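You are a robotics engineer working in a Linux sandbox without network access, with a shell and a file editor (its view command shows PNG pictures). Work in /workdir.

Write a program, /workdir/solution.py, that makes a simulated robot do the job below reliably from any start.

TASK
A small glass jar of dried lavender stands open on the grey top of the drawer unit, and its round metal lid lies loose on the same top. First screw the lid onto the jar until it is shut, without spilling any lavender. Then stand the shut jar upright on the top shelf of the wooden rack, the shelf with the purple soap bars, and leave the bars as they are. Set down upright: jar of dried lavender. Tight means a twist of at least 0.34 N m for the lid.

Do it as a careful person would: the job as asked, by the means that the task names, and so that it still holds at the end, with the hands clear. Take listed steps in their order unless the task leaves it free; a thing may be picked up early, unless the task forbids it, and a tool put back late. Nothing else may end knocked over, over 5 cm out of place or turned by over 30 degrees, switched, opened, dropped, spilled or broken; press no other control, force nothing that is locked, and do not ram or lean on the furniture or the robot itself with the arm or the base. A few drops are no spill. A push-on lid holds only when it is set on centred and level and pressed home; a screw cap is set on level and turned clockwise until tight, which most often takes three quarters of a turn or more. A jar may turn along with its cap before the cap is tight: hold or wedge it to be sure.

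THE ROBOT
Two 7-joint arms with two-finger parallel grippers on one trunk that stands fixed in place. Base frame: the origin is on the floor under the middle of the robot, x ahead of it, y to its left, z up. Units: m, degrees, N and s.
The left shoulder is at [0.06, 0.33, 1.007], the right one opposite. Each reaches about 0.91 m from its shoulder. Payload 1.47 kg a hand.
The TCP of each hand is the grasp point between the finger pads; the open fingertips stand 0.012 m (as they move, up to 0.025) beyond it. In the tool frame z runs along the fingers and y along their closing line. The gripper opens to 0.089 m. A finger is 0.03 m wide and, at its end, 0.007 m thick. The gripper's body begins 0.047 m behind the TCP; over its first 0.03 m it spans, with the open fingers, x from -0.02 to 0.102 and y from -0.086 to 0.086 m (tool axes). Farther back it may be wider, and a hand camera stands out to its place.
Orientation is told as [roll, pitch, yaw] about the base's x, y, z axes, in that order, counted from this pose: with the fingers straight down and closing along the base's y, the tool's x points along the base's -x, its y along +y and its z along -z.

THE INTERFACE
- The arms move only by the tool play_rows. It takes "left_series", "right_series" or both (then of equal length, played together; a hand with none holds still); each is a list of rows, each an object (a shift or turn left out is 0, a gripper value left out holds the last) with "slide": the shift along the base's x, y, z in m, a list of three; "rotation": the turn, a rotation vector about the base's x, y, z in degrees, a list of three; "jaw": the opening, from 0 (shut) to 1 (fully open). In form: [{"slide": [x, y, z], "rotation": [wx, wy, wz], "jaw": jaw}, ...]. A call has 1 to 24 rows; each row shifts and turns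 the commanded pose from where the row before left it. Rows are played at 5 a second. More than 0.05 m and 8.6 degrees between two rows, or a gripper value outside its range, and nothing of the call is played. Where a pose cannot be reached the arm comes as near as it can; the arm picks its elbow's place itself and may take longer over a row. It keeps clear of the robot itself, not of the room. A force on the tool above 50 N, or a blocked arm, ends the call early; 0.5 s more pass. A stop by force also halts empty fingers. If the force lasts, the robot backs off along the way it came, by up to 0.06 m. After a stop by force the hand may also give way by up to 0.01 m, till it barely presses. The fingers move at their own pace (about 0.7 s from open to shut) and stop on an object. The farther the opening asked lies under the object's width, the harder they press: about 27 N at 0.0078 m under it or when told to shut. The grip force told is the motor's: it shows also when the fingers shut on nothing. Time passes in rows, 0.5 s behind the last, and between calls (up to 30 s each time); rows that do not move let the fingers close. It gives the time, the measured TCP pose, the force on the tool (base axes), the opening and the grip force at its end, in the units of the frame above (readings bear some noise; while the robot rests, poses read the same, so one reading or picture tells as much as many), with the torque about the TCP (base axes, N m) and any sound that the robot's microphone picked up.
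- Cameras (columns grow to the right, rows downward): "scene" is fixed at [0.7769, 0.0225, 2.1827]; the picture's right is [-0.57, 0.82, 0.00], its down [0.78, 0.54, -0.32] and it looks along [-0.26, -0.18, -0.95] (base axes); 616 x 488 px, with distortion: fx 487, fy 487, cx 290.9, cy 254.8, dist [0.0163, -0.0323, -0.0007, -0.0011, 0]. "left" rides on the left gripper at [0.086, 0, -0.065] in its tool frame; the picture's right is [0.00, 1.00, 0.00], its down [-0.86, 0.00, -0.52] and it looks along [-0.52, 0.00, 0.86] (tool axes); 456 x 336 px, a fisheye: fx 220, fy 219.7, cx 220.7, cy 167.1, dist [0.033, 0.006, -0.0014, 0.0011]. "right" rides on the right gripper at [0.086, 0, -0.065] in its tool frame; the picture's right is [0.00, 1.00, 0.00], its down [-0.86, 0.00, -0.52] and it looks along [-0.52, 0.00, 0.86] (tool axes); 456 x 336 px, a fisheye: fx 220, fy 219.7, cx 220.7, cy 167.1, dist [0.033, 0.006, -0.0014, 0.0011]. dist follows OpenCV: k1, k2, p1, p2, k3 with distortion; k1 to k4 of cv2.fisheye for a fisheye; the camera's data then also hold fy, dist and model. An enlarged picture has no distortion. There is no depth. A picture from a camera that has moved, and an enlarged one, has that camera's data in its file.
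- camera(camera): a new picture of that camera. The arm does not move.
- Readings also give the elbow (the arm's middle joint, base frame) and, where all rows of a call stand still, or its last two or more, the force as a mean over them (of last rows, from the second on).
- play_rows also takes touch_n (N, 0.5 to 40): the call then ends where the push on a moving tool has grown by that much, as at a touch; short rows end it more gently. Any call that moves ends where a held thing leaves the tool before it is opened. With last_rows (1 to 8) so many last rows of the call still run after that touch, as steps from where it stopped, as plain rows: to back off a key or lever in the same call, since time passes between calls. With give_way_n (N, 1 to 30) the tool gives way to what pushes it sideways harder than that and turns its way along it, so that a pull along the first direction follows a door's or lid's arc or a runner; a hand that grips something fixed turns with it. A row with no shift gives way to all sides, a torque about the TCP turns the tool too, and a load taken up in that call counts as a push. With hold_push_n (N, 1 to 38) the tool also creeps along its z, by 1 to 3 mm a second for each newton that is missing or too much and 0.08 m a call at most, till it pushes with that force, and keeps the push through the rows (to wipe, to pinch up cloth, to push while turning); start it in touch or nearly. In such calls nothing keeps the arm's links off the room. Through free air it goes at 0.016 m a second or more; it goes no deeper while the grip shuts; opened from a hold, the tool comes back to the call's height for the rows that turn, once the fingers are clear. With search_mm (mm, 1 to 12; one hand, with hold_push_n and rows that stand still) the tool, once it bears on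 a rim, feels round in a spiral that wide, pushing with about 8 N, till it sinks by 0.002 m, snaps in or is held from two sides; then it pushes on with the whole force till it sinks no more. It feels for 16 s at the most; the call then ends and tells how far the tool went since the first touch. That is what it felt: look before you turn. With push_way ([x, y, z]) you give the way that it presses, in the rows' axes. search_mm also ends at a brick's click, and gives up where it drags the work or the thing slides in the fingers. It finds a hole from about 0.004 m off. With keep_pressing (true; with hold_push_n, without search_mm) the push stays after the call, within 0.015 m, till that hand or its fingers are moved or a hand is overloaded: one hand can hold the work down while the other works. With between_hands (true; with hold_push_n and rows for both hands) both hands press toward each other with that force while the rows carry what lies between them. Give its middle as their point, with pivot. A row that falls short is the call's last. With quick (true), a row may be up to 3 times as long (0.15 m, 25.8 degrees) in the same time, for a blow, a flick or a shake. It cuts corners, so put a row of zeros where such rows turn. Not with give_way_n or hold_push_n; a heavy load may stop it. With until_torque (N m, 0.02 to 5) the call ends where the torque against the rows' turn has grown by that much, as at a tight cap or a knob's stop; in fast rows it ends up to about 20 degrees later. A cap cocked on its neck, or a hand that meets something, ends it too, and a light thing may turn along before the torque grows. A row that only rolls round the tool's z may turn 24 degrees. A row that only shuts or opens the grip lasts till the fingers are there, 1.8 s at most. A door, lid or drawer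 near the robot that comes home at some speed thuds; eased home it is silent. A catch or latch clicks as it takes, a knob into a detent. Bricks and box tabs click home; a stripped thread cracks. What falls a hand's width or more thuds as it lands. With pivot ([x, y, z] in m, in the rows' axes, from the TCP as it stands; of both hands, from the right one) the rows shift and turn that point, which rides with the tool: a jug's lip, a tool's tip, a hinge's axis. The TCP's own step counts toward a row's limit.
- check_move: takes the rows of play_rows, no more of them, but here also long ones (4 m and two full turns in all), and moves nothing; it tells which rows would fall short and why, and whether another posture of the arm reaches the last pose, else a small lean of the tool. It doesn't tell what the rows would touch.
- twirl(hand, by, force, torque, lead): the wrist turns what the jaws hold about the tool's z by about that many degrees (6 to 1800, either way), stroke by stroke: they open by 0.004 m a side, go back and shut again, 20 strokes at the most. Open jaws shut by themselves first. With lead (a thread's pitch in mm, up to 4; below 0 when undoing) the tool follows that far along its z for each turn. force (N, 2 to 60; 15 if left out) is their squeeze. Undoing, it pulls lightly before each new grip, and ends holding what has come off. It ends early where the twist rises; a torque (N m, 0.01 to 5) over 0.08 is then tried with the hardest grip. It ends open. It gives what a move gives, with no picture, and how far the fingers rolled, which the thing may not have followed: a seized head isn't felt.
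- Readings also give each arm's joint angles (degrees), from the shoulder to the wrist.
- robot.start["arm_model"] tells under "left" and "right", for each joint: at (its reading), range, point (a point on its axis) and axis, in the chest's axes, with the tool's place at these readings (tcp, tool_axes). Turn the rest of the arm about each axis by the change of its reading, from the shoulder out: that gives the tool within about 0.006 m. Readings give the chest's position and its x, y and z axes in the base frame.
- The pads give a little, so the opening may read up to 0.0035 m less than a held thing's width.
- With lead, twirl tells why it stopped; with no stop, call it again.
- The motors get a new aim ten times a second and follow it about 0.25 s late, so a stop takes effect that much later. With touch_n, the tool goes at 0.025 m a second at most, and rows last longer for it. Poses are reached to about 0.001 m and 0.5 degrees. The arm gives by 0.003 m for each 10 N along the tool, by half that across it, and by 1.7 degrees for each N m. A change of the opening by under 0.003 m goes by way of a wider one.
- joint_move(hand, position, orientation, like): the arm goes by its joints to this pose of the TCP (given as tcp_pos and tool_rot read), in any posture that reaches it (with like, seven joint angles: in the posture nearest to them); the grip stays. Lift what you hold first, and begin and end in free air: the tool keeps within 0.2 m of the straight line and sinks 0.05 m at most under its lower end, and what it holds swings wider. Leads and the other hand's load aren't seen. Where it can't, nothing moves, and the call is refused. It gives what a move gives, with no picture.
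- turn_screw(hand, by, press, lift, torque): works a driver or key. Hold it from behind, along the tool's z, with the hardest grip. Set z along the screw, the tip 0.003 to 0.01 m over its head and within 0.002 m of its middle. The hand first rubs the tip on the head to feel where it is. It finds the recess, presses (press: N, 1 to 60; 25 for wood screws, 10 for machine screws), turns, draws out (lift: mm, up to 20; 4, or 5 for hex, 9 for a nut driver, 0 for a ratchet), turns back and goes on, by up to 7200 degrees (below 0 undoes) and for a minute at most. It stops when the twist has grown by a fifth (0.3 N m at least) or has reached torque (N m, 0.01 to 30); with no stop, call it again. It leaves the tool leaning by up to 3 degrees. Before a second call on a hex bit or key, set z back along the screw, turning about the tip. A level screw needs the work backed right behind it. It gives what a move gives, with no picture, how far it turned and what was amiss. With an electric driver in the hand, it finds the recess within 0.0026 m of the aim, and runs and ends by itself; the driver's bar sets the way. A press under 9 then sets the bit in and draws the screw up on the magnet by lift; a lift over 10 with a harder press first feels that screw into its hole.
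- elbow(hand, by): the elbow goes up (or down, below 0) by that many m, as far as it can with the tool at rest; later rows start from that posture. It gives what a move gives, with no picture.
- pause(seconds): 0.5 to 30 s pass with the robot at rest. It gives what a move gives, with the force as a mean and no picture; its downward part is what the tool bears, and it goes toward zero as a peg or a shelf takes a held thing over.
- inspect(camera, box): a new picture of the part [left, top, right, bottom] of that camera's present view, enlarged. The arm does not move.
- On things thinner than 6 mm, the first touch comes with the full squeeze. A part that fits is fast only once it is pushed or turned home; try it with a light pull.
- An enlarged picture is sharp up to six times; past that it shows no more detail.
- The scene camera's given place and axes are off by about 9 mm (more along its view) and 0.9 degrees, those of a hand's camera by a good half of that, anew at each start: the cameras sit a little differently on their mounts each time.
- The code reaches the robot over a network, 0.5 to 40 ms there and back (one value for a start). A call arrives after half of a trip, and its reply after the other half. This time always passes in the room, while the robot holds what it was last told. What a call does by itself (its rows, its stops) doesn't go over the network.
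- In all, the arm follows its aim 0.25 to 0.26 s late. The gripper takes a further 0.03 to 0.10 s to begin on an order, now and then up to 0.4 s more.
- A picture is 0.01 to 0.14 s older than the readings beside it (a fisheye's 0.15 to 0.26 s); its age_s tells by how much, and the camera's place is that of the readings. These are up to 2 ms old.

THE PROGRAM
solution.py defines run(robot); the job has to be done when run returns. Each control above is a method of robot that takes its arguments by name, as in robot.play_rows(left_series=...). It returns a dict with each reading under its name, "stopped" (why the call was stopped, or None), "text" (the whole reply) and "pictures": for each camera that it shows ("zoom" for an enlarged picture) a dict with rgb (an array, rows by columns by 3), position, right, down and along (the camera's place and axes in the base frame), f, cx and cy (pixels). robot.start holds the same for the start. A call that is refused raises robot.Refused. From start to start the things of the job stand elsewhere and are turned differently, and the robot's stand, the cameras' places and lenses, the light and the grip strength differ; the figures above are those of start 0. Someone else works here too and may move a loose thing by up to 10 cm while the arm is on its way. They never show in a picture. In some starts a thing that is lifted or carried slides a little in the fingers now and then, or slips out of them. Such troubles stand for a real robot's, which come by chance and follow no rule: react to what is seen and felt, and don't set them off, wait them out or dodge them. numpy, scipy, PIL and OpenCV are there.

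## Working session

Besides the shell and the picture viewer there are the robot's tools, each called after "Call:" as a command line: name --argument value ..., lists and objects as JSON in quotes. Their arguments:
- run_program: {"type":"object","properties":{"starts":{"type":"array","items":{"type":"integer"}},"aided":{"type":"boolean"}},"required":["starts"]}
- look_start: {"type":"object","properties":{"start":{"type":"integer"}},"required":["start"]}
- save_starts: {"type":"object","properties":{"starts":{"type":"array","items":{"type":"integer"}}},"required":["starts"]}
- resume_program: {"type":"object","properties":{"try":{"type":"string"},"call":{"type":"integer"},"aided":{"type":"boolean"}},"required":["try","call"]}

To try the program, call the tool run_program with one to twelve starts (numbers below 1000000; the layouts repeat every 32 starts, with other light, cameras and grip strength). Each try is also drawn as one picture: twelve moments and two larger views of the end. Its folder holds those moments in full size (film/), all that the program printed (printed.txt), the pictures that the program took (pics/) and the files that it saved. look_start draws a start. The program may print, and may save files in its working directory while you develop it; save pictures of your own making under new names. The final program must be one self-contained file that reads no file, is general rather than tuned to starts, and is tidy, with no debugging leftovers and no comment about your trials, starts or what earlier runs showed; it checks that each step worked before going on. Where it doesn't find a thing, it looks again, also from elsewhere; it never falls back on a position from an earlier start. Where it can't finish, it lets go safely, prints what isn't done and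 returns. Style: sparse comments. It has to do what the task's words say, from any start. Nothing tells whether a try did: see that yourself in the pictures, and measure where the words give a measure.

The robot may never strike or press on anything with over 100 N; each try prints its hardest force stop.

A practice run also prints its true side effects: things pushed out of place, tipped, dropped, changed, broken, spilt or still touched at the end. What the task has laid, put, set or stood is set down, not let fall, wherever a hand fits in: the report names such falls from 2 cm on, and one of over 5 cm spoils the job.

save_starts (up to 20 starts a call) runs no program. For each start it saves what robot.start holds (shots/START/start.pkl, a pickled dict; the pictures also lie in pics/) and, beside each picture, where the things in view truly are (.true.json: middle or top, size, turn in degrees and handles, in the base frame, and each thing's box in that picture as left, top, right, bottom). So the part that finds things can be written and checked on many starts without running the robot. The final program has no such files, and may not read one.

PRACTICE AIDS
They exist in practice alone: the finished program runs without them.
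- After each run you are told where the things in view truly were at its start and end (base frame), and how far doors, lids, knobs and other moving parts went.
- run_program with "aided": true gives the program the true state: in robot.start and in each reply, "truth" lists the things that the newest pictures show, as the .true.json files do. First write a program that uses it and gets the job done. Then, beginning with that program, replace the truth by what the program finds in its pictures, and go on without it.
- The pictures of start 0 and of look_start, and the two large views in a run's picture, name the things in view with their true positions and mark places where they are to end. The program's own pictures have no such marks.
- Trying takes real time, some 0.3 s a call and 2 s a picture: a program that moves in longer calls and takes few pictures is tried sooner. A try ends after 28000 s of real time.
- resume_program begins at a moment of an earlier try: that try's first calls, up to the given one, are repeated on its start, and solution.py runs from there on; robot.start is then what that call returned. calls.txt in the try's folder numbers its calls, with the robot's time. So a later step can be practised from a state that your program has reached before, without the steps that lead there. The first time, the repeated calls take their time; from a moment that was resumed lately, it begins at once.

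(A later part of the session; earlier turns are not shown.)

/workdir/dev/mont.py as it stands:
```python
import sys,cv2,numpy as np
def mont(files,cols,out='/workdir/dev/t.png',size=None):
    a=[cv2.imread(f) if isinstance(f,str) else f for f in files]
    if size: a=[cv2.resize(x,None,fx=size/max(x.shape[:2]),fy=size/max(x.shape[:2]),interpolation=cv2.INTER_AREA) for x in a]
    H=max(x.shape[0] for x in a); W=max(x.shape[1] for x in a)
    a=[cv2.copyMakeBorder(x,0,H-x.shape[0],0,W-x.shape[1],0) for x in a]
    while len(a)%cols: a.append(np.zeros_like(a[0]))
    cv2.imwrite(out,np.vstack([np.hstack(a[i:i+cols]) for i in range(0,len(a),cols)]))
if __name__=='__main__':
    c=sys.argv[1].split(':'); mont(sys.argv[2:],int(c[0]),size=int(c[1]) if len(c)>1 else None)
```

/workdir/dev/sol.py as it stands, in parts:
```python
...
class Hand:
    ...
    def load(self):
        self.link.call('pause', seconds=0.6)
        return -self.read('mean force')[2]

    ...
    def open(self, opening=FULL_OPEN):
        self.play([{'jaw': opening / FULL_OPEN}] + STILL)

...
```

Call:
run_program --starts '[194,196,198,199,200,203,204,205]' --aided true

```text
start 194: the program ran to its end; ended at 205 s after 143 calls; force stops 0; side effects: none; picture: runs/021_start194/film.png
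truly, at the start (base frame, m): jar of lavender middle [0.682, 0.088, 0.946], turned 126.0 degrees; top shelf of the curing rack top [0.69, -0.325, 1.25], turned -90.0 degrees; lavender soap bar middle [0.502, -0.36, 1.281], turned -95.0 degrees; lavender soap bar middle [0.573, -0.361, 1.281], turned -90.0 degrees; charcoal swirl soap bar middle [0.506, -0.358, 1.031], turned -91.0 degrees; charcoal swirl soap bar middle [0.5, -0.247, 1.031], turned -92.0 degrees; charcoal swirl soap bar middle [0.58, -0.36, 1.031], turned -85.0 degrees; charcoal swirl soap bar middle [0.572, -0.247, 1.031], turned -84.0 degrees; lavender soap bar middle [0.647, -0.254, 1.281], turned -95.0 degrees; round charcoal soap middle [0.49, 0.36, 0.912], turned -20.0 degrees; round charcoal soap middle [0.49, 0.444, 0.912], turned -90.0 degrees; charcoal swirl soap bar middle [0.649, -0.254, 1.031], turned -87.0 degrees; round charcoal soap middle [0.57, 0.352, 0.912], turned 120.0 degrees; lavender soap bar middle [0.73, -0.36, 1.281], turned -90.0 degrees; lavender soap bar middle [0.726, -0.253, 1.281], turned -93.0 degrees; round charcoal soap middle [0.57, 0.436, 0.912], turned 50.0 degrees
truly, at the end (base frame, m): jar of lavender middle [0.552, -0.236, 1.296], turned 86.0 degrees; top shelf of the curing rack top [0.69, -0.325, 1.25], turned -90.0 degrees; lid middle [0.552, -0.236, 1.339], turned 30.0 degrees; lavender soap bar middle [0.502, -0.36, 1.281], turned -95.0 degrees; lavender soap bar middle [0.573, -0.361, 1.281], turned -90.0 degrees; lavender soap bar middle [0.647, -0.254, 1.281], turned -95.0 degrees; lavender soap bar middle [0.726, -0.253, 1.281], turned -93.0 degrees; lavender soap bar middle [0.73, -0.36, 1.281], turned -90.0 degrees; round charcoal soap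 middle [0.49, 0.36, 0.912], turned -20.0 degrees; lavender soap bar middle [0.795, -0.25, 1.281], turned -88.0 degrees; round charcoal soap middle [0.49, 0.444, 0.912], turned -90.0 degrees; lavender soap bar middle [0.81, -0.36, 1.28], turned -90.0 degrees; charcoal swirl soap bar middle [0.5, -0.247, 1.031], turned -92.0 degrees; round charcoal soap middle [0.57, 0.352, 0.912], turned 120.0 degrees; charcoal swirl soap bar middle [0.572, -0.247, 1.031], turned -84.0 degrees; charcoal swirl soap bar middle [0.506, -0.358, 1.031], turned -91.0 degrees
truly, parts that move: top base unit drawer slides from 0 (shut) to 475 (open) mm: 0 at the start, 0 to 0 on the way, 0 at the end; second base unit drawer slides from 0 (shut) to 475 (open) mm: 0 at the start, 0 to 0 on the way, 0 at the end
SEAT 0 -8.7
TWIST 0.54 249
SHUT -1.4
PLACED 0.0003 35
Done: the lid is tight and the jar stands on the top shelf.

start 196: the program ran to its end; ended at 197 s after 144 calls; force stops 0; side effects: none; picture: runs/021_start196/film.png
truly, at the start (base frame, m): jar of lavender middle [0.502, 0.199, 0.946], turned 71.0 degrees; top shelf of the curing rack top [0.69, -0.325, 1.25], turned -90.0 degrees; lavender soap bar middle [0.502, -0.36, 1.281], turned -95.0 degrees; lavender soap bar middle [0.573, -0.361, 1.281], turned -90.0 degrees; charcoal swirl soap bar middle [0.506, -0.358, 1.031], turned -91.0 degrees; charcoal swirl soap bar middle [0.5, -0.247, 1.031], turned -92.0 degrees; charcoal swirl soap bar middle [0.58, -0.36, 1.031], turned -85.0 degrees; charcoal swirl soap bar middle [0.572, -0.247, 1.031], turned -84.0 degrees; lavender soap bar middle [0.647, -0.254, 1.281], turned -95.0 degrees; round charcoal soap middle [0.49, 0.352, 0.912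], turned -20.0 degrees; round charcoal soap middle [0.49, 0.436, 0.912], turned -90.0 degrees; charcoal swirl soap bar middle [0.649, -0.254, 1.031], turned -87.0 degrees; round charcoal soap middle [0.57, 0.344, 0.912], turned 120.0 degrees; lavender soap bar middle [0.73, -0.36, 1.281], turned -90.0 degrees; lavender soap bar middle [0.726, -0.253, 1.281], turned -93.0 degrees; round charcoal soap middle [0.57, 0.428, 0.912], turned 50.0 degrees
truly, at the end (base frame, m): jar of lavender middle [0.566, -0.241, 1.296], turned 26.0 degrees; top shelf of the curing rack top [0.69, -0.325, 1.25], turned -90.0 degrees; lid middle [0.566, -0.241, 1.339], turned 29.0 degrees; lavender soap bar middle [0.502, -0.36, 1.281], turned -95.0 degrees; lavender soap bar middle [0.573, -0.361, 1.281], turned -90.0 degrees; lavender soap bar middle [0.647, -0.254, 1.281], turned -95.0 degrees; lavender soap bar middle [0.726, -0.253, 1.281], turned -93.0 degrees; lavender soap bar middle [0.73, -0.36, 1.281], turned -90.0 degrees; lavender soap bar middle [0.795, -0.25, 1.281], turned -88.0 degrees; round charcoal soap middle [0.49, 0.352, 0.912], turned -20.0 degrees; round charcoal soap middle [0.49, 0.436, 0.912], turned -90.0 degrees; lavender soap bar middle [0.81, -0.36, 1.28], turned -90.0 degrees; charcoal swirl soap bar middle [0.5, -0.247, 1.031], turned -92.0 degrees; round charcoal soap middle [0.57, 0.344, 0.912], turned 120.0 degrees; charcoal swirl soap bar middle [0.572, -0.247, 1.031], turned -84.0 degrees; charcoal swirl soap bar middle [0.506, -0.358, 1.031], turned -91.0 degrees
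truly, parts that move: top base unit drawer slides from 0 (shut) to 475 (open) mm: 0 at the start, 0 to 0 on the way, 0 at the end; second base unit drawer slides from 0 (shut) to 475 (open) mm: 0 at the start, 0 to 0 on the way, 0 at the end
SEAT 0 -8.6
TWIST 0.52 249
SHUT -0.7
PLACED 0.0007 35
Done: the lid is tight and the jar stands on the top shelf.

start 198: the program ran to its end; ended at 221 s after 151 calls; force stops 0; side effects: none; picture: runs/021_start198/film.png
truly, at the start (base frame, m): jar of lavender middle [0.728, 0.07, 0.946], turned -143.0 degrees; top shelf of the curing rack top [0.69, -0.325, 1.25], turned -90.0 degrees; lavender soap bar middle [0.502, -0.36, 1.281], turned -95.0 degrees; lavender soap bar middle [0.573, -0.361, 1.281], turned -90.0 degrees; charcoal swirl soap bar middle [0.506, -0.358, 1.031], turned -91.0 degrees; charcoal swirl soap bar middle [0.5, -0.247, 1.031], turned -92.0 degrees; charcoal swirl soap bar middle [0.58, -0.36, 1.031], turned -85.0 degrees; charcoal swirl soap bar middle [0.572, -0.247, 1.031], turned -84.0 degrees; lavender soap bar middle [0.647, -0.254, 1.281], turned -95.0 degrees; round charcoal soap middle [0.49, 0.363, 0.912], turned -20.0 degrees; round charcoal soap middle [0.49, 0.447, 0.912], turned -90.0 degrees; charcoal swirl soap bar middle [0.649, -0.254, 1.031], turned -87.0 degrees; round charcoal soap middle [0.57, 0.355, 0.912], turned 120.0 degrees; lavender soap bar middle [0.73, -0.36, 1.281], turned -90.0 degrees; lavender soap bar middle [0.726, -0.253, 1.281], turned -93.0 degrees; round charcoal soap middle [0.57, 0.439, 0.912], turned 50.0 degrees
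truly, at the end (base frame, m): jar of lavender middle [0.558, -0.238, 1.296], turned 175.0 degrees; top shelf of the curing rack top [0.69, -0.325, 1.25], turned -90.0 degrees; lid middle [0.558, -0.238, 1.339], turned 32.0 degrees; lavender soap bar middle [0.502, -0.36, 1.281], turned -95.0 degrees; lavender soap bar middle [0.573, -0.361, 1.281], turned -90.0 degrees; lavender soap bar middle [0.647, -0.254, 1.281], turned -95.0 degrees; lavender soap bar middle [0.726, -0.253, 1.281], turned -93.0 degrees; lavender soap bar middle [0.73, -0.36, 1.281], turned -90.0 degrees; lavender soap bar middle [0.795, -0.25, 1.281], turned -88.0 degrees; round charcoal soap middle [0.49, 0.363, 0.912], turned -20.0 degrees; round charcoal soap middle [0.49, 0.447, 0.912], turned -90.0 degrees; lavender soap bar middle [0.81, -0.36, 1.28], turned -90.0 degrees; charcoal swirl soap bar middle [0.5, -0.247, 1.031], turned -92.0 degrees; round charcoal soap middle [0.57, 0.355, 0.912], turned 120.0 degrees; charcoal swirl soap bar middle [0.572, -0.247, 1.031], turned -84.0 degrees; round charcoal soap middle [0.57, 0.439, 0.912], turned 50.0 degrees
truly, parts that move: top base unit drawer slides from 0 (shut) to 475 (open) mm: 0 at the start, 0 to 0 on the way, 0 at the end; second base unit drawer slides from 0 (shut) to 475 (open) mm: 0 at the start, 0 to 0 on the way, 0 at the end
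SEAT 0 -0.4
SEAT slid -9.0
TWIST 0.48 248
SHUT -1.3
PLACED 0.0002 35
Done: the lid is tight and the jar stands on the top shelf.

start 199: the program ran to its end; ended at 199 s after 139 calls; force stops 0; side effects: none; picture: runs/021_start199/film.png
truly, at the start (base frame, m): jar of lavender middle [0.668, 0.167, 0.946], turned -10.0 degrees; top shelf of the curing rack top [0.69, -0.325, 1.25], turned -90.0 degrees; lavender soap bar middle [0.502, -0.36, 1.281], turned -95.0 degrees; lavender soap bar middle [0.573, -0.361, 1.281], turned -90.0 degrees; charcoal swirl soap bar middle [0.506, -0.358, 1.031], turned -91.0 degrees; charcoal swirl soap bar middle [0.5, -0.247, 1.031], turned -92.0 degrees; charcoal swirl soap bar middle [0.58, -0.36, 1.031], turned -85.0 degrees; charcoal swirl soap bar middle [0.572, -0.247, 1.031], turned -84.0 degrees; lavender soap bar middle [0.647, -0.254, 1.281], turned -95.0 degrees; round charcoal soap middle [0.49, 0.353, 0.912], turned -20.0 degrees; round charcoal soap middle [0.49, 0.437, 0.912], turned -90.0 degrees; charcoal swirl soap bar middle [0.649, -0.254, 1.031], turned -87.0 degrees; round charcoal soap middle [0.57, 0.345, 0.912], turned 120.0 degrees; lavender soap bar middle [0.73, -0.36, 1.281], turned -90.0 degrees; lavender soap bar middle [0.726, -0.253, 1.281], turned -93.0 degrees; round charcoal soap middle [0.57, 0.429, 0.912], turned 50.0 degrees
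truly, at the end (base frame, m): jar of lavender middle [0.548, -0.238, 1.296], turned -40.0 degrees; top shelf of the curing rack top [0.69, -0.325, 1.25], turned -90.0 degrees; lid middle [0.548, -0.238, 1.339], turned 39.0 degrees; lavender soap bar middle [0.502, -0.36, 1.281], turned -95.0 degrees; lavender soap bar middle [0.573, -0.361, 1.281], turned -90.0 degrees; lavender soap bar middle [0.647, -0.254, 1.281], turned -95.0 degrees; lavender soap bar middle [0.726, -0.253, 1.281], turned -93.0 degrees; lavender soap bar middle [0.73, -0.36, 1.281], turned -90.0 degrees; round charcoal soap middle [0.49, 0.353, 0.912], turned -20.0 degrees; lavender soap bar middle [0.795, -0.25, 1.281], turned -88.0 degrees; round charcoal soap middle [0.49, 0.437, 0.912], turned -90.0 degrees; lavender soap bar middle [0.81, -0.36, 1.28], turned -90.0 degrees; charcoal swirl soap bar middle [0.5, -0.247, 1.031], turned -92.0 degrees; round charcoal soap middle [0.57, 0.345, 0.912], turned 120.0 degrees; charcoal swirl soap bar middle [0.572, -0.247, 1.031], turned -84.0 degrees; round charcoal soap middle [0.57, 0.429, 0.912], turned 50.0 degrees
truly, parts that move: top base unit drawer slides from 0 (shut) to 475 (open) mm: 0 at the start, 0 to 0 on the way, 0 at the end; second base unit drawer slides from 0 (shut) to 475 (open) mm: 0 at the start, 0 to 0 on the way, 0 at the end
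SEAT 0 -8.6
TWIST 0.48 249
SHUT -2.0
PLACED 0.0007 35
Done: the lid is tight and the jar stands on the top shelf.

start 200: the program ran to its end; ended at 219 s after 157 calls; force stops 0; side effects: none; picture: runs/021_start200/film.png
truly, at the start (base frame, m): jar of lavender middle [0.669, 0.128, 0.946], turned -108.0 degrees; top shelf of the curing rack top [0.69, -0.325, 1.25], turned -90.0 degrees; lavender soap bar middle [0.502, -0.36, 1.281], turned -95.0 degrees; lavender soap bar middle [0.573, -0.361, 1.281], turned -90.0 degrees; charcoal swirl soap bar middle [0.506, -0.358, 1.031], turned -91.0 degrees; charcoal swirl soap bar middle [0.5, -0.247, 1.031], turned -92.0 degrees; charcoal swirl soap bar middle [0.58, -0.36, 1.031], turned -85.0 degrees; charcoal swirl soap bar middle [0.572, -0.247, 1.031], turned -84.0 degrees; lavender soap bar middle [0.647, -0.254, 1.281], turned -95.0 degrees; round charcoal soap middle [0.49, 0.358, 0.912], turned -20.0 degrees; round charcoal soap middle [0.49, 0.442, 0.912], turned -90.0 degrees; charcoal swirl soap bar middle [0.649, -0.254, 1.031], turned -87.0 degrees; round charcoal soap middle [0.57, 0.35, 0.912], turned 120.0 degrees; lavender soap bar middle [0.73, -0.36, 1.281], turned -90.0 degrees; lavender soap bar middle [0.726, -0.253, 1.281], turned -93.0 degrees; round charcoal soap middle [0.57, 0.434, 0.912], turned 50.0 degrees
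truly, at the end (base frame, m): jar of lavender middle [0.559, -0.241, 1.296], turned -152.0 degrees; top shelf of the curing rack top [0.69, -0.325, 1.25], turned -90.0 degrees; lid middle [0.559, -0.241, 1.339], turned 23.0 degrees; lavender soap bar middle [0.502, -0.36, 1.281], turned -95.0 degrees; lavender soap bar middle [0.573, -0.361, 1.281], turned -90.0 degrees; lavender soap bar middle [0.647, -0.254, 1.281], turned -95.0 degrees; lavender soap bar middle [0.726, -0.253, 1.281], turned -93.0 degrees; lavender soap bar middle [0.73, -0.36, 1.281], turned -90.0 degrees; lavender soap bar middle [0.795, -0.25, 1.281], turned -88.0 degrees; round charcoal soap middle [0.49, 0.358, 0.912], turned -20.0 degrees; round charcoal soap middle [0.49, 0.442, 0.912], turned -90.0 degrees; lavender soap bar middle [0.81, -0.36, 1.28], turned -90.0 degrees; charcoal swirl soap bar middle [0.5, -0.247, 1.031], turned -92.0 degrees; round charcoal soap middle [0.57, 0.35, 0.912], turned 120.0 degrees; charcoal swirl soap bar middle [0.572, -0.247, 1.031], turned -84.0 degrees; charcoal swirl soap bar middle [0.506, -0.358, 1.031], turned -91.0 degrees
truly, parts that move: top base unit drawer slides from 0 (shut) to 475 (open) mm: 0 at the start, 0 to 0 on the way, 0 at the end; second base unit drawer slides from 0 (shut) to 475 (open) mm: 0 at the start, 0 to 0 on the way, 0 at the end
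SEAT 0 -8.6
TWIST 0.49 248
SHUT -1.3
PLACED 0.0003 35
Done: the lid is tight and the jar stands on the top shelf.

start 203: the program ran to its end; ended at 198 s after 143 calls; force stops 0; side effects: none; picture: runs/021_start203/film.png
truly, at the start (base frame, m): jar of lavender middle [0.508, 0.181, 0.946], turned -92.0 degrees; top shelf of the curing rack top [0.74, -0.325, 1.25], turned -90.0 degrees; lavender soap bar middle [0.552, -0.36, 1.281], turned -95.0 degrees; lavender soap bar middle [0.623, -0.361, 1.281], turned -90.0 degrees; charcoal swirl soap bar middle [0.556, -0.358, 1.031], turned -91.0 degrees; charcoal swirl soap bar middle [0.55, -0.247, 1.031], turned -92.0 degrees; charcoal swirl soap bar middle [0.63, -0.36, 1.031], turned -85.0 degrees; charcoal swirl soap bar middle [0.622, -0.247, 1.031], turned -84.0 degrees; lavender soap bar middle [0.697, -0.254, 1.281], turned -95.0 degrees; round charcoal soap middle [0.54, 0.321, 0.912], turned -20.0 degrees; round charcoal soap middle [0.54, 0.405, 0.912], turned -90.0 degrees; charcoal swirl soap bar middle [0.699, -0.254, 1.031], turned -87.0 degrees; round charcoal soap middle [0.62, 0.313, 0.912], turned 120.0 degrees; round charcoal soap middle [0.62, 0.397, 0.912], turned 50.0 degrees
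truly, at the end (base frame, m): jar of lavender middle [0.606, -0.236, 1.296], turned -132.0 degrees; top shelf of the curing rack top [0.74, -0.325, 1.25], turned -90.0 degrees; lid middle [0.606, -0.236, 1.339], turned 30.0 degrees; lavender soap bar middle [0.552, -0.36, 1.281], turned -95.0 degrees; lavender soap bar middle [0.623, -0.361, 1.281], turned -90.0 degrees; lavender soap bar middle [0.697, -0.254, 1.281], turned -95.0 degrees; lavender soap bar middle [0.776, -0.253, 1.281], turned -93.0 degrees; lavender soap bar middle [0.78, -0.36, 1.281], turned -90.0 degrees; lavender soap bar middle [0.845, -0.25, 1.281], turned -88.0 degrees; round charcoal soap middle [0.54, 0.321, 0.912], turned -20.0 degrees; round charcoal soap middle [0.54, 0.405, 0.912], turned -90.0 degrees; lavender soap bar middle [0.86, -0.36, 1.28], turned -90.0 degrees; charcoal swirl soap bar middle [0.55, -0.247, 1.031], turned -92.0 degrees; charcoal swirl soap bar middle [0.622, -0.247, 1.031], turned -84.0 degrees; charcoal swirl soap bar middle [0.556, -0.358, 1.031], turned -91.0 degrees; charcoal swirl soap bar middle [0.63, -0.36, 1.031], turned -85.0 degrees
truly, parts that move: top base unit drawer slides from 0 (shut) to 475 (open) mm: 0 at the start, 0 to 0 on the way, 0 at the end; second base unit drawer slides from 0 (shut) to 475 (open) mm: 0 at the start, 0 to 0 on the way, 0 at the end
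SEAT 0 -8.6
TWIST 0.54 249
SHUT -1.3
PLACED 0.0002 35
Done: the lid is tight and the jar stands on the top shelf.

start 204: the program ran to its end; ended at 214 s after 165 calls; force stops 0; side effects: none; picture: runs/021_start204/film.png
truly, at the start (base frame, m): jar of lavender middle [0.445, 0.111, 0.946], turned -39.0 degrees; top shelf of the curing rack top [0.69, -0.325, 1.25], turned -90.0 degrees; lavender soap bar middle [0.502, -0.36, 1.281], turned -95.0 degrees; lavender soap bar middle [0.573, -0.361, 1.281], turned -90.0 degrees; charcoal swirl soap bar middle [0.506, -0.358, 1.031], turned -91.0 degrees; charcoal swirl soap bar middle [0.5, -0.247, 1.031], turned -92.0 degrees; charcoal swirl soap bar middle [0.58, -0.36, 1.031], turned -85.0 degrees; charcoal swirl soap bar middle [0.572, -0.247, 1.031], turned -84.0 degrees; lavender soap bar middle [0.647, -0.254, 1.281], turned -95.0 degrees; round charcoal soap middle [0.49, 0.364, 0.912], turned -90.0 degrees; round charcoal soap middle [0.49, 0.28, 0.912], turned -20.0 degrees; charcoal swirl soap bar middle [0.649, -0.254, 1.031], turned -87.0 degrees; round charcoal soap middle [0.57, 0.356, 0.912], turned 50.0 degrees; round charcoal soap middle [0.57, 0.272, 0.912], turned 120.0 degrees; lavender soap bar middle [0.73, -0.36, 1.281], turned -90.0 degrees; lavender soap bar middle [0.726, -0.253, 1.281], turned -93.0 degrees
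truly, at the end (base frame, m): jar of lavender middle [0.555, -0.236, 1.296], turned -77.0 degrees; top shelf of the curing rack top [0.69, -0.325, 1.25], turned -90.0 degrees; lid middle [0.555, -0.236, 1.339], turned 39.0 degrees; lavender soap bar middle [0.502, -0.36, 1.281], turned -95.0 degrees; lavender soap bar middle [0.573, -0.361, 1.281], turned -90.0 degrees; lavender soap bar middle [0.647, -0.254, 1.281], turned -95.0 degrees; lavender soap bar middle [0.726, -0.253, 1.281], turned -93.0 degrees; lavender soap bar middle [0.73, -0.36, 1.281], turned -90.0 degrees; lavender soap bar middle [0.795, -0.25, 1.281], turned -88.0 degrees; round charcoal soap middle [0.49, 0.364, 0.912], turned -90.0 degrees; round charcoal soap middle [0.49, 0.28, 0.912], turned -20.0 degrees; lavender soap bar middle [0.81, -0.36, 1.28], turned -90.0 degrees; charcoal swirl soap bar middle [0.5, -0.247, 1.031], turned -92.0 degrees; round charcoal soap middle [0.57, 0.356, 0.912], turned 50.0 degrees; charcoal swirl soap bar middle [0.572, -0.247, 1.031], turned -84.0 degrees; round charcoal soap middle [0.57, 0.272, 0.912], turned 120.0 degrees
truly, parts that move: top base unit drawer slides from 0 (shut) to 475 (open) mm: 0 at the start, 0 to 0 on the way, 0 at the end; second base unit drawer slides from 0 (shut) to 475 (open) mm: 0 at the start, 0 to 0 on the way, 0 at the end
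Setback: the jar did not stay put while it was measured.
SEAT 0 -0.5
SEAT slid -8.6
TWIST 0.48 249
SHUT -1.3
PLACED 0.0001 35
Done: the lid is tight and the jar stands on the top shelf.

start 205: the program ran to its end; ended at 247 s after 187 calls; force stops 0; side effects: none; picture: runs/021_start205/film.png
truly, at the start (base frame, m): jar of lavender middle [0.664, 0.182, 0.946], turned -138.0 degrees; top shelf of the curing rack top [0.69, -0.325, 1.25], turned -90.0 degrees; lavender soap bar middle [0.502, -0.36, 1.281], turned -95.0 degrees; lavender soap bar middle [0.573, -0.361, 1.281], turned -90.0 degrees; charcoal swirl soap bar middle [0.506, -0.358, 1.031], turned -91.0 degrees; charcoal swirl soap bar middle [0.5, -0.247, 1.031], turned -92.0 degrees; charcoal swirl soap bar middle [0.58, -0.36, 1.031], turned -85.0 degrees; charcoal swirl soap bar middle [0.572, -0.247, 1.031], turned -84.0 degrees; lavender soap bar middle [0.647, -0.254, 1.281], turned -95.0 degrees; round charcoal soap middle [0.49, 0.346, 0.912], turned -20.0 degrees; round charcoal soap middle [0.49, 0.43, 0.912], turned -90.0 degrees; charcoal swirl soap bar middle [0.649, -0.254, 1.031], turned -87.0 degrees; round charcoal soap middle [0.57, 0.338, 0.912], turned 120.0 degrees; lavender soap bar middle [0.73, -0.36, 1.281], turned -90.0 degrees; lavender soap bar middle [0.726, -0.253, 1.281], turned -93.0 degrees; round charcoal soap middle [0.57, 0.422, 0.912], turned 50.0 degrees
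truly, at the end (base frame, m): jar of lavender middle [0.559, -0.232, 1.296], turned 176.0 degrees; top shelf of the curing rack top [0.69, -0.325, 1.25], turned -90.0 degrees; lid middle [0.559, -0.232, 1.339], turned 33.0 degrees; lavender soap bar middle [0.502, -0.36, 1.281], turned -95.0 degrees; lavender soap bar middle [0.573, -0.361, 1.281], turned -90.0 degrees; lavender soap bar middle [0.647, -0.254, 1.281], turned -95.0 degrees; lavender soap bar middle [0.726, -0.253, 1.281], turned -93.0 degrees; lavender soap bar middle [0.73, -0.36, 1.281], turned -90.0 degrees; round charcoal soap middle [0.49, 0.346, 0.912], turned -20.0 degrees; lavender soap bar middle [0.795, -0.25, 1.281], turned -88.0 degrees; round charcoal soap middle [0.49, 0.43, 0.912], turned -90.0 degrees; round charcoal soap middle [0.57, 0.338, 0.912], turned 120.0 degrees; lavender soap bar middle [0.81, -0.36, 1.28], turned -90.0 degrees; charcoal swirl soap bar middle [0.5, -0.247, 1.031], turned -92.0 degrees; round charcoal soap middle [0.57, 0.422, 0.912], turned 50.0 degrees; charcoal swirl soap bar middle [0.572, -0.247, 1.031], turned -84.0 degrees
truly, parts that move: top base unit drawer slides from 0 (shut) to 475 (open) mm: 0 at the start, 0 to 0 on the way, 0 at the end; second base unit drawer slides from 0 (shut) to 475 (open) mm: 0 at the start, 0 to 0 on the way, 0 at the end
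Setback: the jar is not at the work place.
SEAT 0 0.0
SEAT slid -8.8
TWIST 0.55 248
SHUT -1.4
PLACED 0.015 35
Done: the lid is tight and the jar stands on the top shelf.
```

```bash
cd /workdir/runs; echo ---204; grep -n -B32 -A14 'Setback' 021_start204/log.txt | cut -c1-170; echo ---205; grep -n -B32 -A6 'Setback' 021_start205/log.txt | cut -c1-170; tail -32 021_start205/log.txt | cut -c1-170
```

```text
---204
26-calibrate [570.618    3.9134   0.8891   3.2935] [ 0.0354  0.0049  0.0213  0.0281 -0.0567 -0.0329]
27-   spot_jar [0.424 0.1  ] 0.7
28-18 p l 20.3 [0.3829, 0.1316, 1.1406] [-0.1, 19.8, 148.4] [ 16 -35  11 126   9  69  -8] w 0.0889 0.0 [-0.15, 0.08, 0.11] [-0.01, 0.02, 0.0]
29-   spot_jar [0.4387 0.1168] 1.0
30-20 p l 22.0 [0.3797, 0.1559, 1.0447] [-0.1, 0.0, 150.6] [ 14 -23  13 126   5  76  -6] w 0.0889 0.1 [0.14, 0.2, -0.22] [-0.02, -0.04, 0.03]
31-   spot_jar [0.4456 0.1081] 1.0
32-   fit jar [0.4482 0.1113] [0.447  0.1104] 0.0233 0.87
33-      T jar [0.445, 0.111, 0.946] yaw -39.0 tilt 0 [0.9, 0.993]
34-      T lid [0.57, 0.004, 0.907] yaw -90.0 tilt 0 [0.9, 0.915]
35-23 p l 23.4 [0.3803, 0.1553, 1.0708] [-0.1, 0.1, 150.6] [ 13 -23  12 122   5  81  -5] w 0.0889 0.2 [0.04, -0.06, 0.52] [-0.03, -0.04, -0.01]
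36-24 p l 25.9 [0.362, 0.3267, 1.2091] [0.0, -0.2, -180.0] [  2 -26   0 102   0 105   1] w 0.0889 0.0 [-0.04, 0.17, -0.07] [0.05, -0.01, 0.02]
37-   spot_lid [ 0.552 -0.006] 0.065
38-   spot_jar [0.424 0.1  ] 0.7
39-scene errors [array([0.0186, 0.0099]), array([0.0142, 0.0116])]
40-edge 0.3999999999999999
41-shelf place [ 0.556 -0.233]
42-26 p l 29.2 [0.4269, 0.1861, 1.0494] [0.2, 0.3, 105.5] [ 20 -17   1 120   1  76 -54] w 0.0889 0.1 [0.29, -0.07, -0.14] [-0.01, 0.02, 0.06]
43-   spot_jar [0.443  0.1084] 1.0
44-   fit jar [0.4477 0.1098] [0.4482 0.107 ] 0.02 0.81
45-      T jar [0.445, 0.111, 0.946] yaw -39.0 tilt 0 [0.9, 0.993]
46-      T lid [0.57, 0.004, 0.907] yaw -90.0 tilt 0 [0.9, 0.915]
47-29 p l 32.5 [0.3735, 0.0904, 1.0485] [-0.2, -0.2, -165.0] [ 14 -18  21 120   6  77  47] w 0.0889 0.0 [-0.02, 0.04, -0.1] [0.02, 0.02, 0.0]
48-   spot_jar [0.4482 0.117 ] 1.0
49-   fit jar [0.4487 0.1118] [0.4475 0.1109] 0.0233 0.91
50-      T jar [0.445, 0.111, 0.946] yaw -39.0 tilt 0 [0.9, 0.993]
51-      T lid [0.57, 0.004, 0.907] yaw -90.0 tilt 0 [0.9, 0.915]
52-32 p l 34.7 [0.3814, 0.1518, 1.0486] [0.0, 0.1, 150.6] [ 18 -22   9 125   4  77  -4] w 0.0889 0.1 [-0.17, 0.23, 0.1] [0.02, 0.02, 0.0]
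53-   spot_jar [0.4455 0.1089] 1.0
54-   fit jar [0.4482 0.1109] [0.447  0.1101] 0.0234 0.87
55-      T jar [0.445, 0.111, 0.946] yaw -39.0 tilt 0 [0.9, 0.993]
56-      T lid [0.57, 0.004, 0.907] yaw -90.0 tilt 0 [0.9, 0.915]
57-calibrate [445.5551 108.7838  -1.7944   1.8341] [-0.3725  0.523  -0.6422  0.1108  1.0147 -0.6338]
58:Setback: the jar did not stay put while it was measured.
59-35 p l 35.9 [0.3814, 0.1517, 1.0485] [0.0, 0.1, 150.6] [ 18 -22   9 125   4  77  -4] w 0.0889 0.2 [0.09, -0.25, -0.23] [-0.01, 0.0, -0.02]
60-36 p l 37.2 [0.3808, 0.1504, 1.0697] [0.0, 0.1, 150.6] [ 18 -22   9 122   4  80  -4] w 0.0889 0.0 [0.02, -0.02, 0.23] [0.01, -0.01, -0.03]
61-37 p l 39.7 [0.3596, 0.3295, 1.2094] [-0.1, -0.1, -180.0] [  5 -27  -3 102  -2 105   2] w 0.0889 0.0 [-0.4, 0.01, -0.07] [0.0, 0.0, -0.01]
62-   spot_lid [0.57  0.004] 0.064
63-39 p l 43.5 [0.5225, 0.038, 1.0606] [0.1, 20.0, 147.4] [ 18  -2  14 111   1  52  -1] w 0.0889 0.1 [0.01, -0.7, -0.45] [0.0, 0.01, 0.01]
64-   spot_lid [0.568 0.006] 0.123
65-41 p l 45.0 [0.5037, 0.0495, 1.0396] [0.1, 0.2, 147.4] [19  9 14 94 -2 77  1] w 0.0889 0.0 [-0.21, 0.13, 0.15] [-0.01, 0.01, -0.04]
66-   spot_lid [0.57  0.004] 0.117
67-   fit lid [0.57  0.004] [0.5705 0.0039] 0.0291 0.98
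68-      T jar [0.445, 0.111, 0.946] yaw -39.0 tilt 0 [0.9, 0.993]
69-      T lid [0.57, 0.004, 0.907] yaw -90.0 tilt 0 [0.9, 0.915]
70-   spot_jar [0.444 0.11 ] 0.712
71-44 p l 47.2 [0.4009, 0.1406, 1.1381] [0.2, 20.0, 150.4] [ 17 -33   8 125   7  68  -6] w 0.0889 0.1 [-0.2, 0.11, 0.42] [-0.01, 0.01, 0.02]
72-   spot_jar [0.439  0.1106] 1.0
---205
43-shelf place [ 0.55  -0.233]
44-shift jar [0.6649 0.1823] [0.453 0.18 ] [0.453 0.18 ] True [ 0.  0. -1.] [0.9599 0.2802 0.    ]
45-28 p l 31.6 [0.6663, 0.1827, 1.0407] [0.1, -0.3, -163.7] [ 9 33  8 60 -4 88 32] w 0.0887 0.1 [0.26, 0.04, -0.25] [-0.01, -0.01, 0.0]
46-29 p l 32.7 [0.6642, 0.1826, 1.0403] [0.1, -0.3, -163.7] [ 9 32  8 60 -4 88 32] w 0.0887 0.1 [0.02, -0.4, -0.06] [0.0, 0.03, -0.02]
47-30 p l 36.6 [0.6647, 0.1801, 0.9695] [0.1, 0.2, -163.7] [ 8 31  8 74 -4 75 33] w 0.0887 0.2 [0.11, 0.04, -0.53] [0.01, 0.01, 0.03]
48-31 p l 37.7 [0.6645, 0.182, 0.9696] [0.1, 0.2, -163.7] [ 8 31  8 75 -4 74 32] w 0.0887 0.0 [0.1, -0.11, 0.07] [-0.03, -0.01, 0.0]
49-32 p l 39.3 [0.6645, 0.1821, 0.9696] [0.2, 0.2, -163.7] [ 8 31  8 75 -4 74 32] w 0.0677 27.0 [-0.16, 0.0, 0.08] [0.0, -0.01, 0.0]
50-33 p l 40.6 [0.6648, 0.1832, 0.9778] [0.1, 0.2, -163.7] [ 8 31  8 74 -4 76 32] w 0.0677 27.0 [-0.28, 0.09, -2.01] [0.01, -0.01, -0.03]
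51-34 p l 45.1 [0.4518, 0.1805, 0.9789] [0.5, 0.3, -163.7] [ 10 -10  10 126   2  64  35] w 0.0667 24.6 [0.83, -0.26, 4.49] [-0.2, -0.08, 0.01]
52-35 p l 46.3 [0.4519, 0.1799, 0.9791] [0.0, -0.1, -163.7] [ 10 -10  11 125   2  64  36] w 0.0667 24.3 [0.21, 0.34, 6.35] [-0.11, 0.01, 0.03]
53-36 p l 47.1 [0.4514, 0.1799, 0.9792] [0.0, -0.2, -163.8] [ 10 -10  11 126   2  64  35] w 0.0667 24.5 [-0.3, 0.5, 1.4] [-0.06, 0.04, -0.02]
54-   > stopped in row 2 (left hand): the force on the tool changed by as much as was asked; the commanded pose now lies on the row's line, as far along as the tool got
55-37 p l 48.8 [0.4522, 0.1799, 0.9791] [-0.4, -0.1, -163.8] [ 10 -10  11 125   2  65  36] w 0.0886 0.0 [-0.03, -0.07, -0.45] [-0.03, 0.03, 0.01]
56-38 p l 50.8 [0.4513, 0.1803, 1.04] [-0.5, -0.1, -163.8] [ 10 -12  10 117   2  75  36] w 0.0886 0.1 [-0.09, -0.3, 0.23] [0.01, 0.01, 0.01]
57-39 p l 53.9 [0.425, 0.2537, 1.0499] [-0.1, -0.3, 114.5] [ 16 -21  -3 124  -2  77 -52] w 0.0886 0.0 [-0.46, 0.2, 0.0] [0.0, 0.0, 0.0]
58-   spot_jar [0.451 0.196] 0.961
59-41 p l 55.0 [0.4147, 0.271, 1.0475] [0.1, 0.1, 115.9] [ 15 -23  -5 126  -2  77 -53] w 0.0886 0.2 [-0.02, 0.1, -0.17] [0.01, 0.02, 0.0]
60-   spot_jar [0.4492 0.1993] 0.967
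61-   fit jar [0.449  0.1967] [0.4476 0.196 ] 0.0209 0.88
62-      T jar [0.447, 0.197, 0.946] yaw -142.0 tilt 0 [0.9, 0.993]
63-      T lid [0.57, 0.07, 0.907] yaw -90.0 tilt 0 [0.9, 0.915]
64-44 p l 58.5 [0.3712, 0.1643, 1.0484] [0.2, -0.1, -154.3] [  4 -26  19 127   9  78  45] w 0.0886 0.1 [0.16, -0.07, 0.14] [-0.02, -0.03, -0.04]
65-   spot_jar [0.4436 0.198 ] 0.988
66-   fit jar [0.4479 0.1985] [0.4474 0.1971] 0.0209 0.94
67-      T jar [0.447, 0.197, 0.946] yaw -142.0 tilt 0 [0.9, 0.993]
68-      T lid [0.57, 0.07, 0.907] yaw -90.0 tilt 0 [0.9, 0.915]
69-47 p l 60.7 [0.3703, 0.2277, 1.0501] [0.0, 0.2, 161.3] [ 11 -30   6 131   3  79  -3] w 0.0886 0.1 [-0.14, 0.19, 0.25] [0.03, -0.01, 0.01]
70-   spot_jar [0.4474 0.2011] 0.973
71-   fit jar [0.4489 0.1983] [0.4478 0.1973] 0.021 0.88
72-      T jar [0.447, 0.197, 0.946] yaw -142.0 tilt 0 [0.9, 0.993]
73-      T lid [0.57, 0.07, 0.907] yaw -90.0 tilt 0 [0.9, 0.915]
74-calibrate [446.967  196.5814  -0.6488   0.5455] [ 0.1069  0.2085 -0.073   0.2279 -0.0338 -0.4364]
75:Setback: the jar is not at the work place.
76-50 p l 62.0 [0.3703, 0.2277, 1.0501] [0.0, 0.2, 161.3] [ 11 -30   6 131   3  79  -3] w 0.0886 0.0 [0.08, 0.04, 0.1] [0.01, 0.0, 0.03]
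77-51 p l 63.3 [0.3706, 0.2286, 1.0701] [0.0, 0.2, 161.3] [ 11 -30   5 128   3  82  -4] w 0.0886 0.2 [0.06, -0.07, -0.27] [0.02, -0.01, 0.01]
78-52 p l 65.4 [0.3604, 0.3264, 1.2086] [-0.3, -0.2, 179.7] [  3 -27  -1 102  -1 105   1] w 0.0886 0.1 [-0.49, 0.28, 0.45] [0.01, -0.05, 0.01]
79-   spot_lid [0.57 0.07] 0.087
80-54 p l 68.9 [0.5131, 0.1032, 1.0564] [0.1, 20.2, 153.2] [ 14 -10  12 120   3  50  -3] w 0.0886 0.2 [0.19, -0.34, -0.23] [0.02, -0.02, -0.03]
81-   spot_lid [0.574 0.07 ] 0.141
164 p l 215.5 [0.4449, 0.1976, 1.0399] [0.1, -0.1, -91.0] [ -2 -15  19 120   5  74 104] w 0.0787 0.1 [-0.12, -0.15, 0.2] [-0.01, 0.0, 0.02]
165 p l 219.2 [0.3692, 0.227, 1.1225] [0.1, 0.3, 160.8] [ 15 -28   2 118   1  90  -2] w 0.0787 0.1 [0.02, -0.24, -0.02] [-0.01, 0.0, 0.0]
   spot_lid [0.4454 0.1952] 0.051
   fit lid [0.4454 0.1952] [0.446  0.1966] 0.0267 0.78
      T jar [0.446, 0.197, 0.947] yaw -142.0 tilt 0 [0.9, 0.993]
      T lid [0.446, 0.197, 0.989] yaw 74.0 tilt 0 [0.982, 0.997]
SHUT -1.4
168 p l 221.3 [0.3589, 0.3319, 1.2115] [-0.2, -0.2, 179.9] [  7 -27  -5 101  -2 106   2] w 0.0787 0.0 [-0.13, 0.33, 0.5] [0.04, 0.01, 0.0]
shelf place [ 0.55  -0.233]
170 p r 222.9 [0.4425, 0.1925, 0.9452] [0.1, 82.2, -126.4] [ 52  37   2 126   0 -65  -2] w 0.0886 0.0 [-0.13, -0.02, 0.09] [0.0, -0.01, -0.01]
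171 p r 224.6 [0.4448, 0.1938, 0.9644] [-0.1, 55.1, -126.2] [ 52  17   2 126   2 -18  -2] w 0.0886 0.0 [-0.2, 0.24, -0.19] [0.04, -0.01, -0.04]
172 p r 226.2 [0.4448, 0.1939, 0.9644] [0.0, 55.1, -126.1] [ 52  17   2 126   2 -18  -2] w 0.0654 26.9 [0.04, 0.12, -0.06] [0.0, -0.01, 0.01]
173 p r 229.7 [0.4438, 0.1934, 1.0639] [-0.1, 55.1, -126.1] [ 53   6   1 121   2  -3  -2] w 0.0654 26.6 [-0.29, -0.05, -1.73] [-0.01, -0.03, 0.0]
      T jar [0.446, 0.197, 1.046] yaw -142.0 tilt 0 [0.999, 1.093]
      T lid [0.446, 0.197, 1.089] yaw 74.0 tilt 0 [1.081, 1.096]
175 j r 230.8 [0.4486, 0.1587, 1.1242] [0.0, 55.3, -128.3] [ 53  -2  -1 121   1   6  -1] w 0.0654 27.1 [0.5, 0.4, -1.6] [-0.01, -0.02, 0.0]
176 j r 231.7 [0.4504, 0.1248, 1.1834] [0.1, 55.3, -130.4] [ 51  -9  -2 119   0  15   0] w 0.0654 27.4 [0.4, -0.7, -1.7] [-0.01, -0.03, 0.01]
177 j r 232.7 [0.451, 0.0916, 1.2434] [-0.4, 55.0, -133.0] [ 50 -14  -2 114  -1  25   0] w 0.0654 27.1 [0.2, 0.2, -1.2] [0.01, -0.01, -0.01]
178 j r 233.6 [0.4498, 0.0585, 1.304] [-0.3, 54.9, -135.3] [ 48 -17  -2 107  -1  36   1] w 0.0654 27.1 [-0.5, 0.1, -0.8] [0.04, 0.0, 0.02]
179 j r 235.3 [0.446, 0.0277, 1.3634] [-0.3, 55.0, -137.3] [ 43 -18   0  97   0  46   0] w 0.0654 26.2 [0.2, 0.3, -1.7] [0.0, -0.03, 0.01]
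180 j r 236.3 [0.4974, -0.0548, 1.3628] [0.1, 54.9, -147.6] [ 32 -20   0  99   0  46   0] w 0.0654 26.6 [0.6, -0.1, -2.0] [-0.01, 0.04, 0.01]
181 j r 237.2 [0.5306, -0.1425, 1.363] [0.0, 55.0, -158.3] [ 21 -22   0 100   0  46   0] w 0.0654 26.4 [-0.4, 0.1, -2.2] [-0.04, 0.01, 0.02]
182 j r 238.2 [0.5475, -0.2331, 1.3631] [-0.1, 55.0, -168.9] [ 11 -24   0 102   0  47   0] w 0.0654 26.5 [0.2, -0.1, -2.3] [-0.02, 0.03, 0.0]
      T jar [0.551, -0.233, 1.334] yaw 176.0 tilt 10 [1.281, 1.387]
      T lid [0.543, -0.234, 1.376] yaw 33.0 tilt 10 [1.362, 1.39]
184 p r 241.7 [0.5471, -0.2342, 1.329] [-0.1, 55.0, -168.8] [ 11 -26   0 110   0  41   0] w 0.0654 26.5 [0.6, 1.0, -1.8] [-0.01, 0.04, -0.01]
   > stopped in row 15 (right hand): the force on the tool changed by as much as was asked; the commanded pose now lies on the row's line, as far along as the tool got
PLACED 0.015 35
185 p r 243.5 [0.5471, -0.2342, 1.329] [-0.1, 55.0, -168.8] [ 11 -26   0 110   0  41   0] w 0.084 0.1 [0.25, -0.1, -0.01] [0.03, -0.01, -0.02]
186 p r 246.7 [0.4843, -0.2465, 1.4053] [-0.1, 55.0, -168.8] [ 11 -30   0  99   0  57   0] w 0.084 0.1 [-0.09, -0.08, 0.17] [-0.02, -0.01, -0.03]
   on shelf [ 0.564 -0.227] 0.155
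Done: the lid is tight and the jar stands on the top shelf.
```

```bash
cd /workdir/runs; grep -h -E 'fit lid|calibrate' 021_start205/log.txt | head -6; grep -E ' w 0.05' 021_start205/log.txt | head -3 | cut -c1-170; for d in 021_start* 020_start*; do echo $d $(grep -h 'fit lid' $d/log.txt | awk '{print $(NF-1)}' | tr '\n' ' ') '|' $(grep -h 'fit jar' $d/log.txt | awk '{print $(NF-1)}'| tr '\n' ' ') '|' $(grep -E ' p l .* w 0.05' $d/log.txt | head -1 | sed 's/.* w //' | cut -c1-6); done; cat 021_start205/pics/*left.json | head -c 900; ls 021_start205/film
```

```text
   fit lid [0.566 0.076] [0.5664 0.0767] 0.0269 0.98
   fit lid [0.5724 0.0767] [0.572 0.077] 0.0269 0.99
   fit lid [0.562 0.071] [0.5623 0.0718] 0.0268 0.99
   fit lid [0.5663 0.0758] [0.5661 0.0765] 0.0269 0.99
calibrate [569.7959  69.506    6.4447   4.488 ] [ 0.0333  0.0341 -0.0002  0.0483 -0.0331 -0.0823]
calibrate [446.967  196.5814  -0.6488   0.5455] [ 0.1069  0.2085 -0.073   0.2279 -0.0338 -0.4364]
85 p l 102.0 [0.5695, 0.0707, 0.9247] [0.2, 0.1, 168.0] [18 22 10 96 -4 62 18] w 0.0568 26.4 [-0.11, -0.08, 0.17] [0.04, 0.02, -0.03]
86 p l 104.5 [0.569, 0.0702, 1.0409] [0.2, 0.1, 168.0] [19 19 10 81 -3 80 17] w 0.0568 26.8 [-0.32, 0.23, 0.18] [0.01, 0.01, 0.01]
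87 p l 107.3 [0.3694, 0.2279, 1.0483] [0.1, -0.1, 160.9] [ 13 -30   4 131   2  79  -3] w 0.0568 26.7 [-0.49, 0.11, -0.1] [0.0, -0.01, -0.03]
021_start194 0.0281 0.028 0.028 0.028 0.028 0.0278 | 0.0222 0.0221 0.0223 0.0222 0.0221 | 0.0566
021_start196 0.0284 0.0285 0.0284 0.0284 0.0285 0.0283 | 0.0228 0.0228 0.0229 0.0229 0.0228 | 0.0568
021_start198 0.0292 0.0293 0.0292 0.0292 0.0293 0.029 | 0.0237 0.0235 0.0236 0.0236 0.0235 | 0.0569
021_start199 0.028 0.0283 0.0281 0.0282 0.0281 0.0279 | 0.0224 0.0225 0.0224 0.0225 0.0224 | 0.0569
021_start200 0.0285 0.0286 0.0285 0.0286 0.0285 0.0284 | 0.0228 0.0227 0.0227 0.0227 0.0228 | 0.0568
021_start203 0.0288 0.0288 0.0287 0.0288 0.0288 0.0286 | 0.023 0.0231 0.0232 0.0231 0.023 | 0.0565
021_start204 0.0291 0.0291 0.0291 0.0291 0.0291 0.0291 0.0289 | 0.0233 0.02 0.0233 0.0234 0.0233 0.0233 0.0234 0.0234 0.0233 | 0.0569
021_start205 0.0269 0.0269 0.0268 0.0269 0.0269 0.0269 0.0267 | 0.0208 0.0209 0.0209 0.021 0.0209 0.021 0.0209 0.0209 0.0209 | 0.0568
020_start0 0.0285 0.0286 0.0285 0.0285 0.0285 0.0283 | 0.0229 0.0229 0.0228 0.0228 0.0227 | 0.0574
020_start5 0.029 0.029 0.0289 0.0291 0.0287 0.0285 | 0.0231 0.0229 0.023 0.023 0.0229 | 0.0566
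020_start9 0.0287 0.0287 0.0287 0.0287 0.0287 0.0284 | 0.0231 0.0228 0.023 0.023 0.0231 | 0.0567
{"position": [0.24, 0.3301, 1.2941], "right": [0.0006, 1.0, -0.0011], "down": [0.8553, 0.0001, 0.5181], "along": [0.5181, -0.0012, -0.8553], "f": 220.0, "cx": 220.7, "cy": 167.1, "fy": 219.7, "dist": [0.033, 0.006, -0.0014, 0.0011], "model": "fisheye", "age_s": 0.232}{"position": [0.5787, 0.0734, 1.1511], "right": [-0.4419, -0.8971, -0.0032], "down": [-0.8809, 0.4331, 0.191], "along": [-0.1699, 0.0872, -0.9816], "f": 220.0, "cx": 220.7, "cy": 167.1, "fy": 219.7, "dist": [0.033, 0.006, -0.0014, 0.0011], "model": "fisheye", "age_s": 0.221}{"position": [0.5766, 0.0708, 1.1049], "right": [-0.4489, -0.8936, 0.0059], "down": [-0.7674, 0.3888, 0.5098], "along": [-0.4579, 0.2243, -0.8603], "f": 220.0, "cx": 220.7, "cy": 167.1, "fy": 219.7, "dist": [0.033, 0.006, -0.0014, 0.0011], "model": "fisheye", "age_s": 0.224}{"position": [0.5705, 0.0665, 1.1034], "right": [-0.9495, -0.3136, -0.003], "down"00_0s.png
01_16s.png
02_33s.png
03_51s.png
04_65s.png
05_85s.png
06_105s.png
07_132s.png
08_156s.png
09_191s.png
10_234s.png
11_247s.png
```

View /workdir/runs/021_start205/film.png

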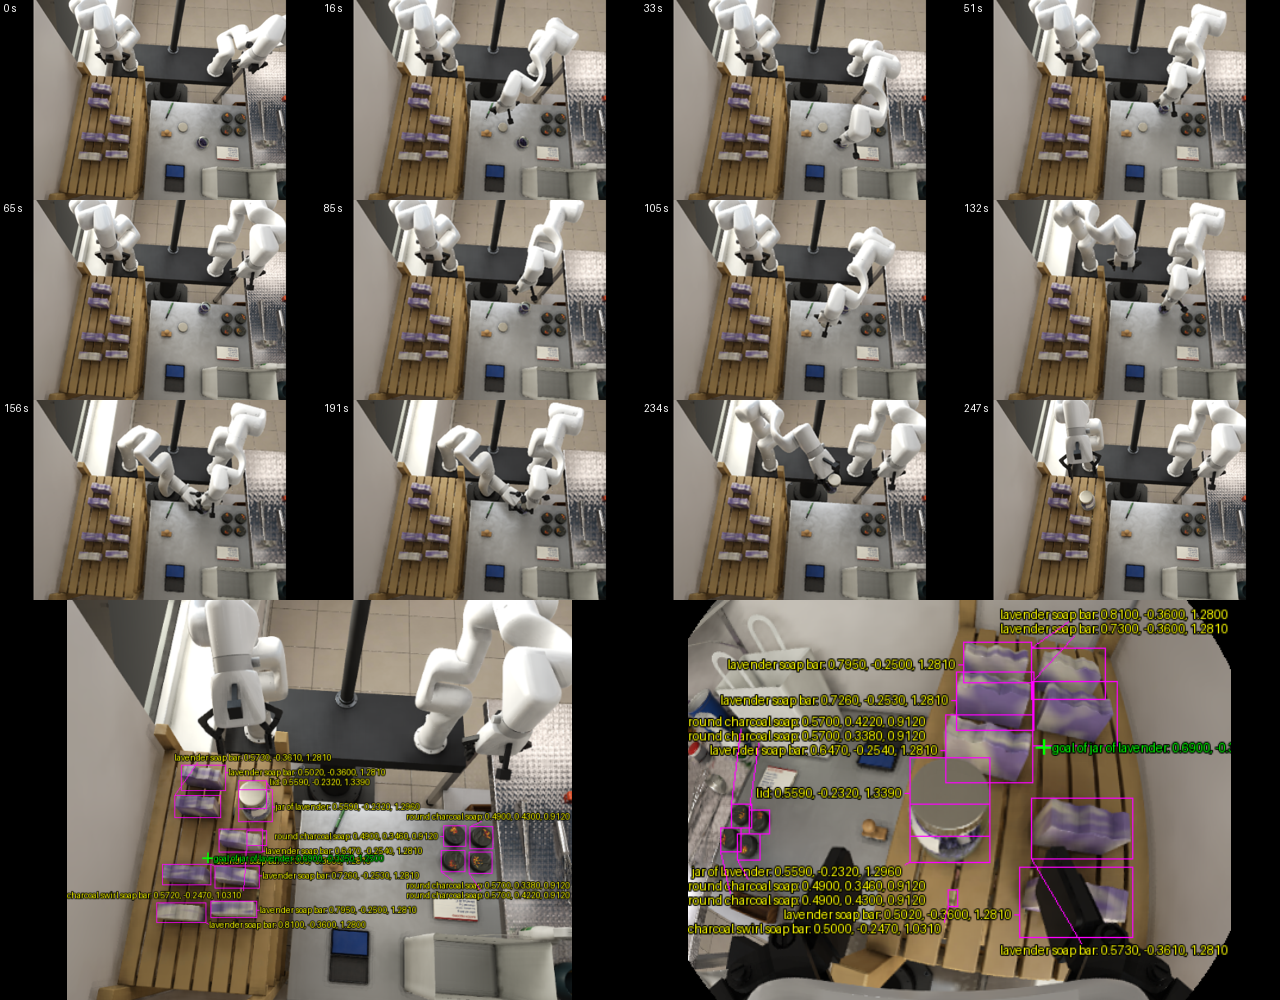

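```bash
cd /workdir/dev; cat > vh.py <<'EOF'
import sys,pickle
from sol import *
import sol
sol.dbg=lambda *a:None
from mont import mont
ims=[]
for f in sys.argv[1:]:
    L=[x for x in pickle.load(open(f'../runs/{f}/looks.pkl','rb')) if x[0]=='jar']
    ims.append(L[-1][1]['rgb'][:,:,::-1].copy())
mont(ims,3)
EOF
python vh.py 021_start205 021_start204 021_start198 021_start194 021_start203 020_start5; sed -n 30,45p ../runs/021_start205/calls.txt | cut -c1-150
```

```text
30 36.6 s play_rows
31 37.7 s play_rows
32 39.3 s play_rows
33 40.6 s play_rows
34 45.1 s play_rows
35 46.3 s play_rows
36 47.1 s play_rows
37 48.8 s play_rows
38 50.8 s play_rows
39 53.9 s play_rows
40 53.9 s camera
41 55.0 s play_rows
42 55.1 s camera
43 55.1 s inspect
44 58.5 s play_rows
45 58.5 s camera
```

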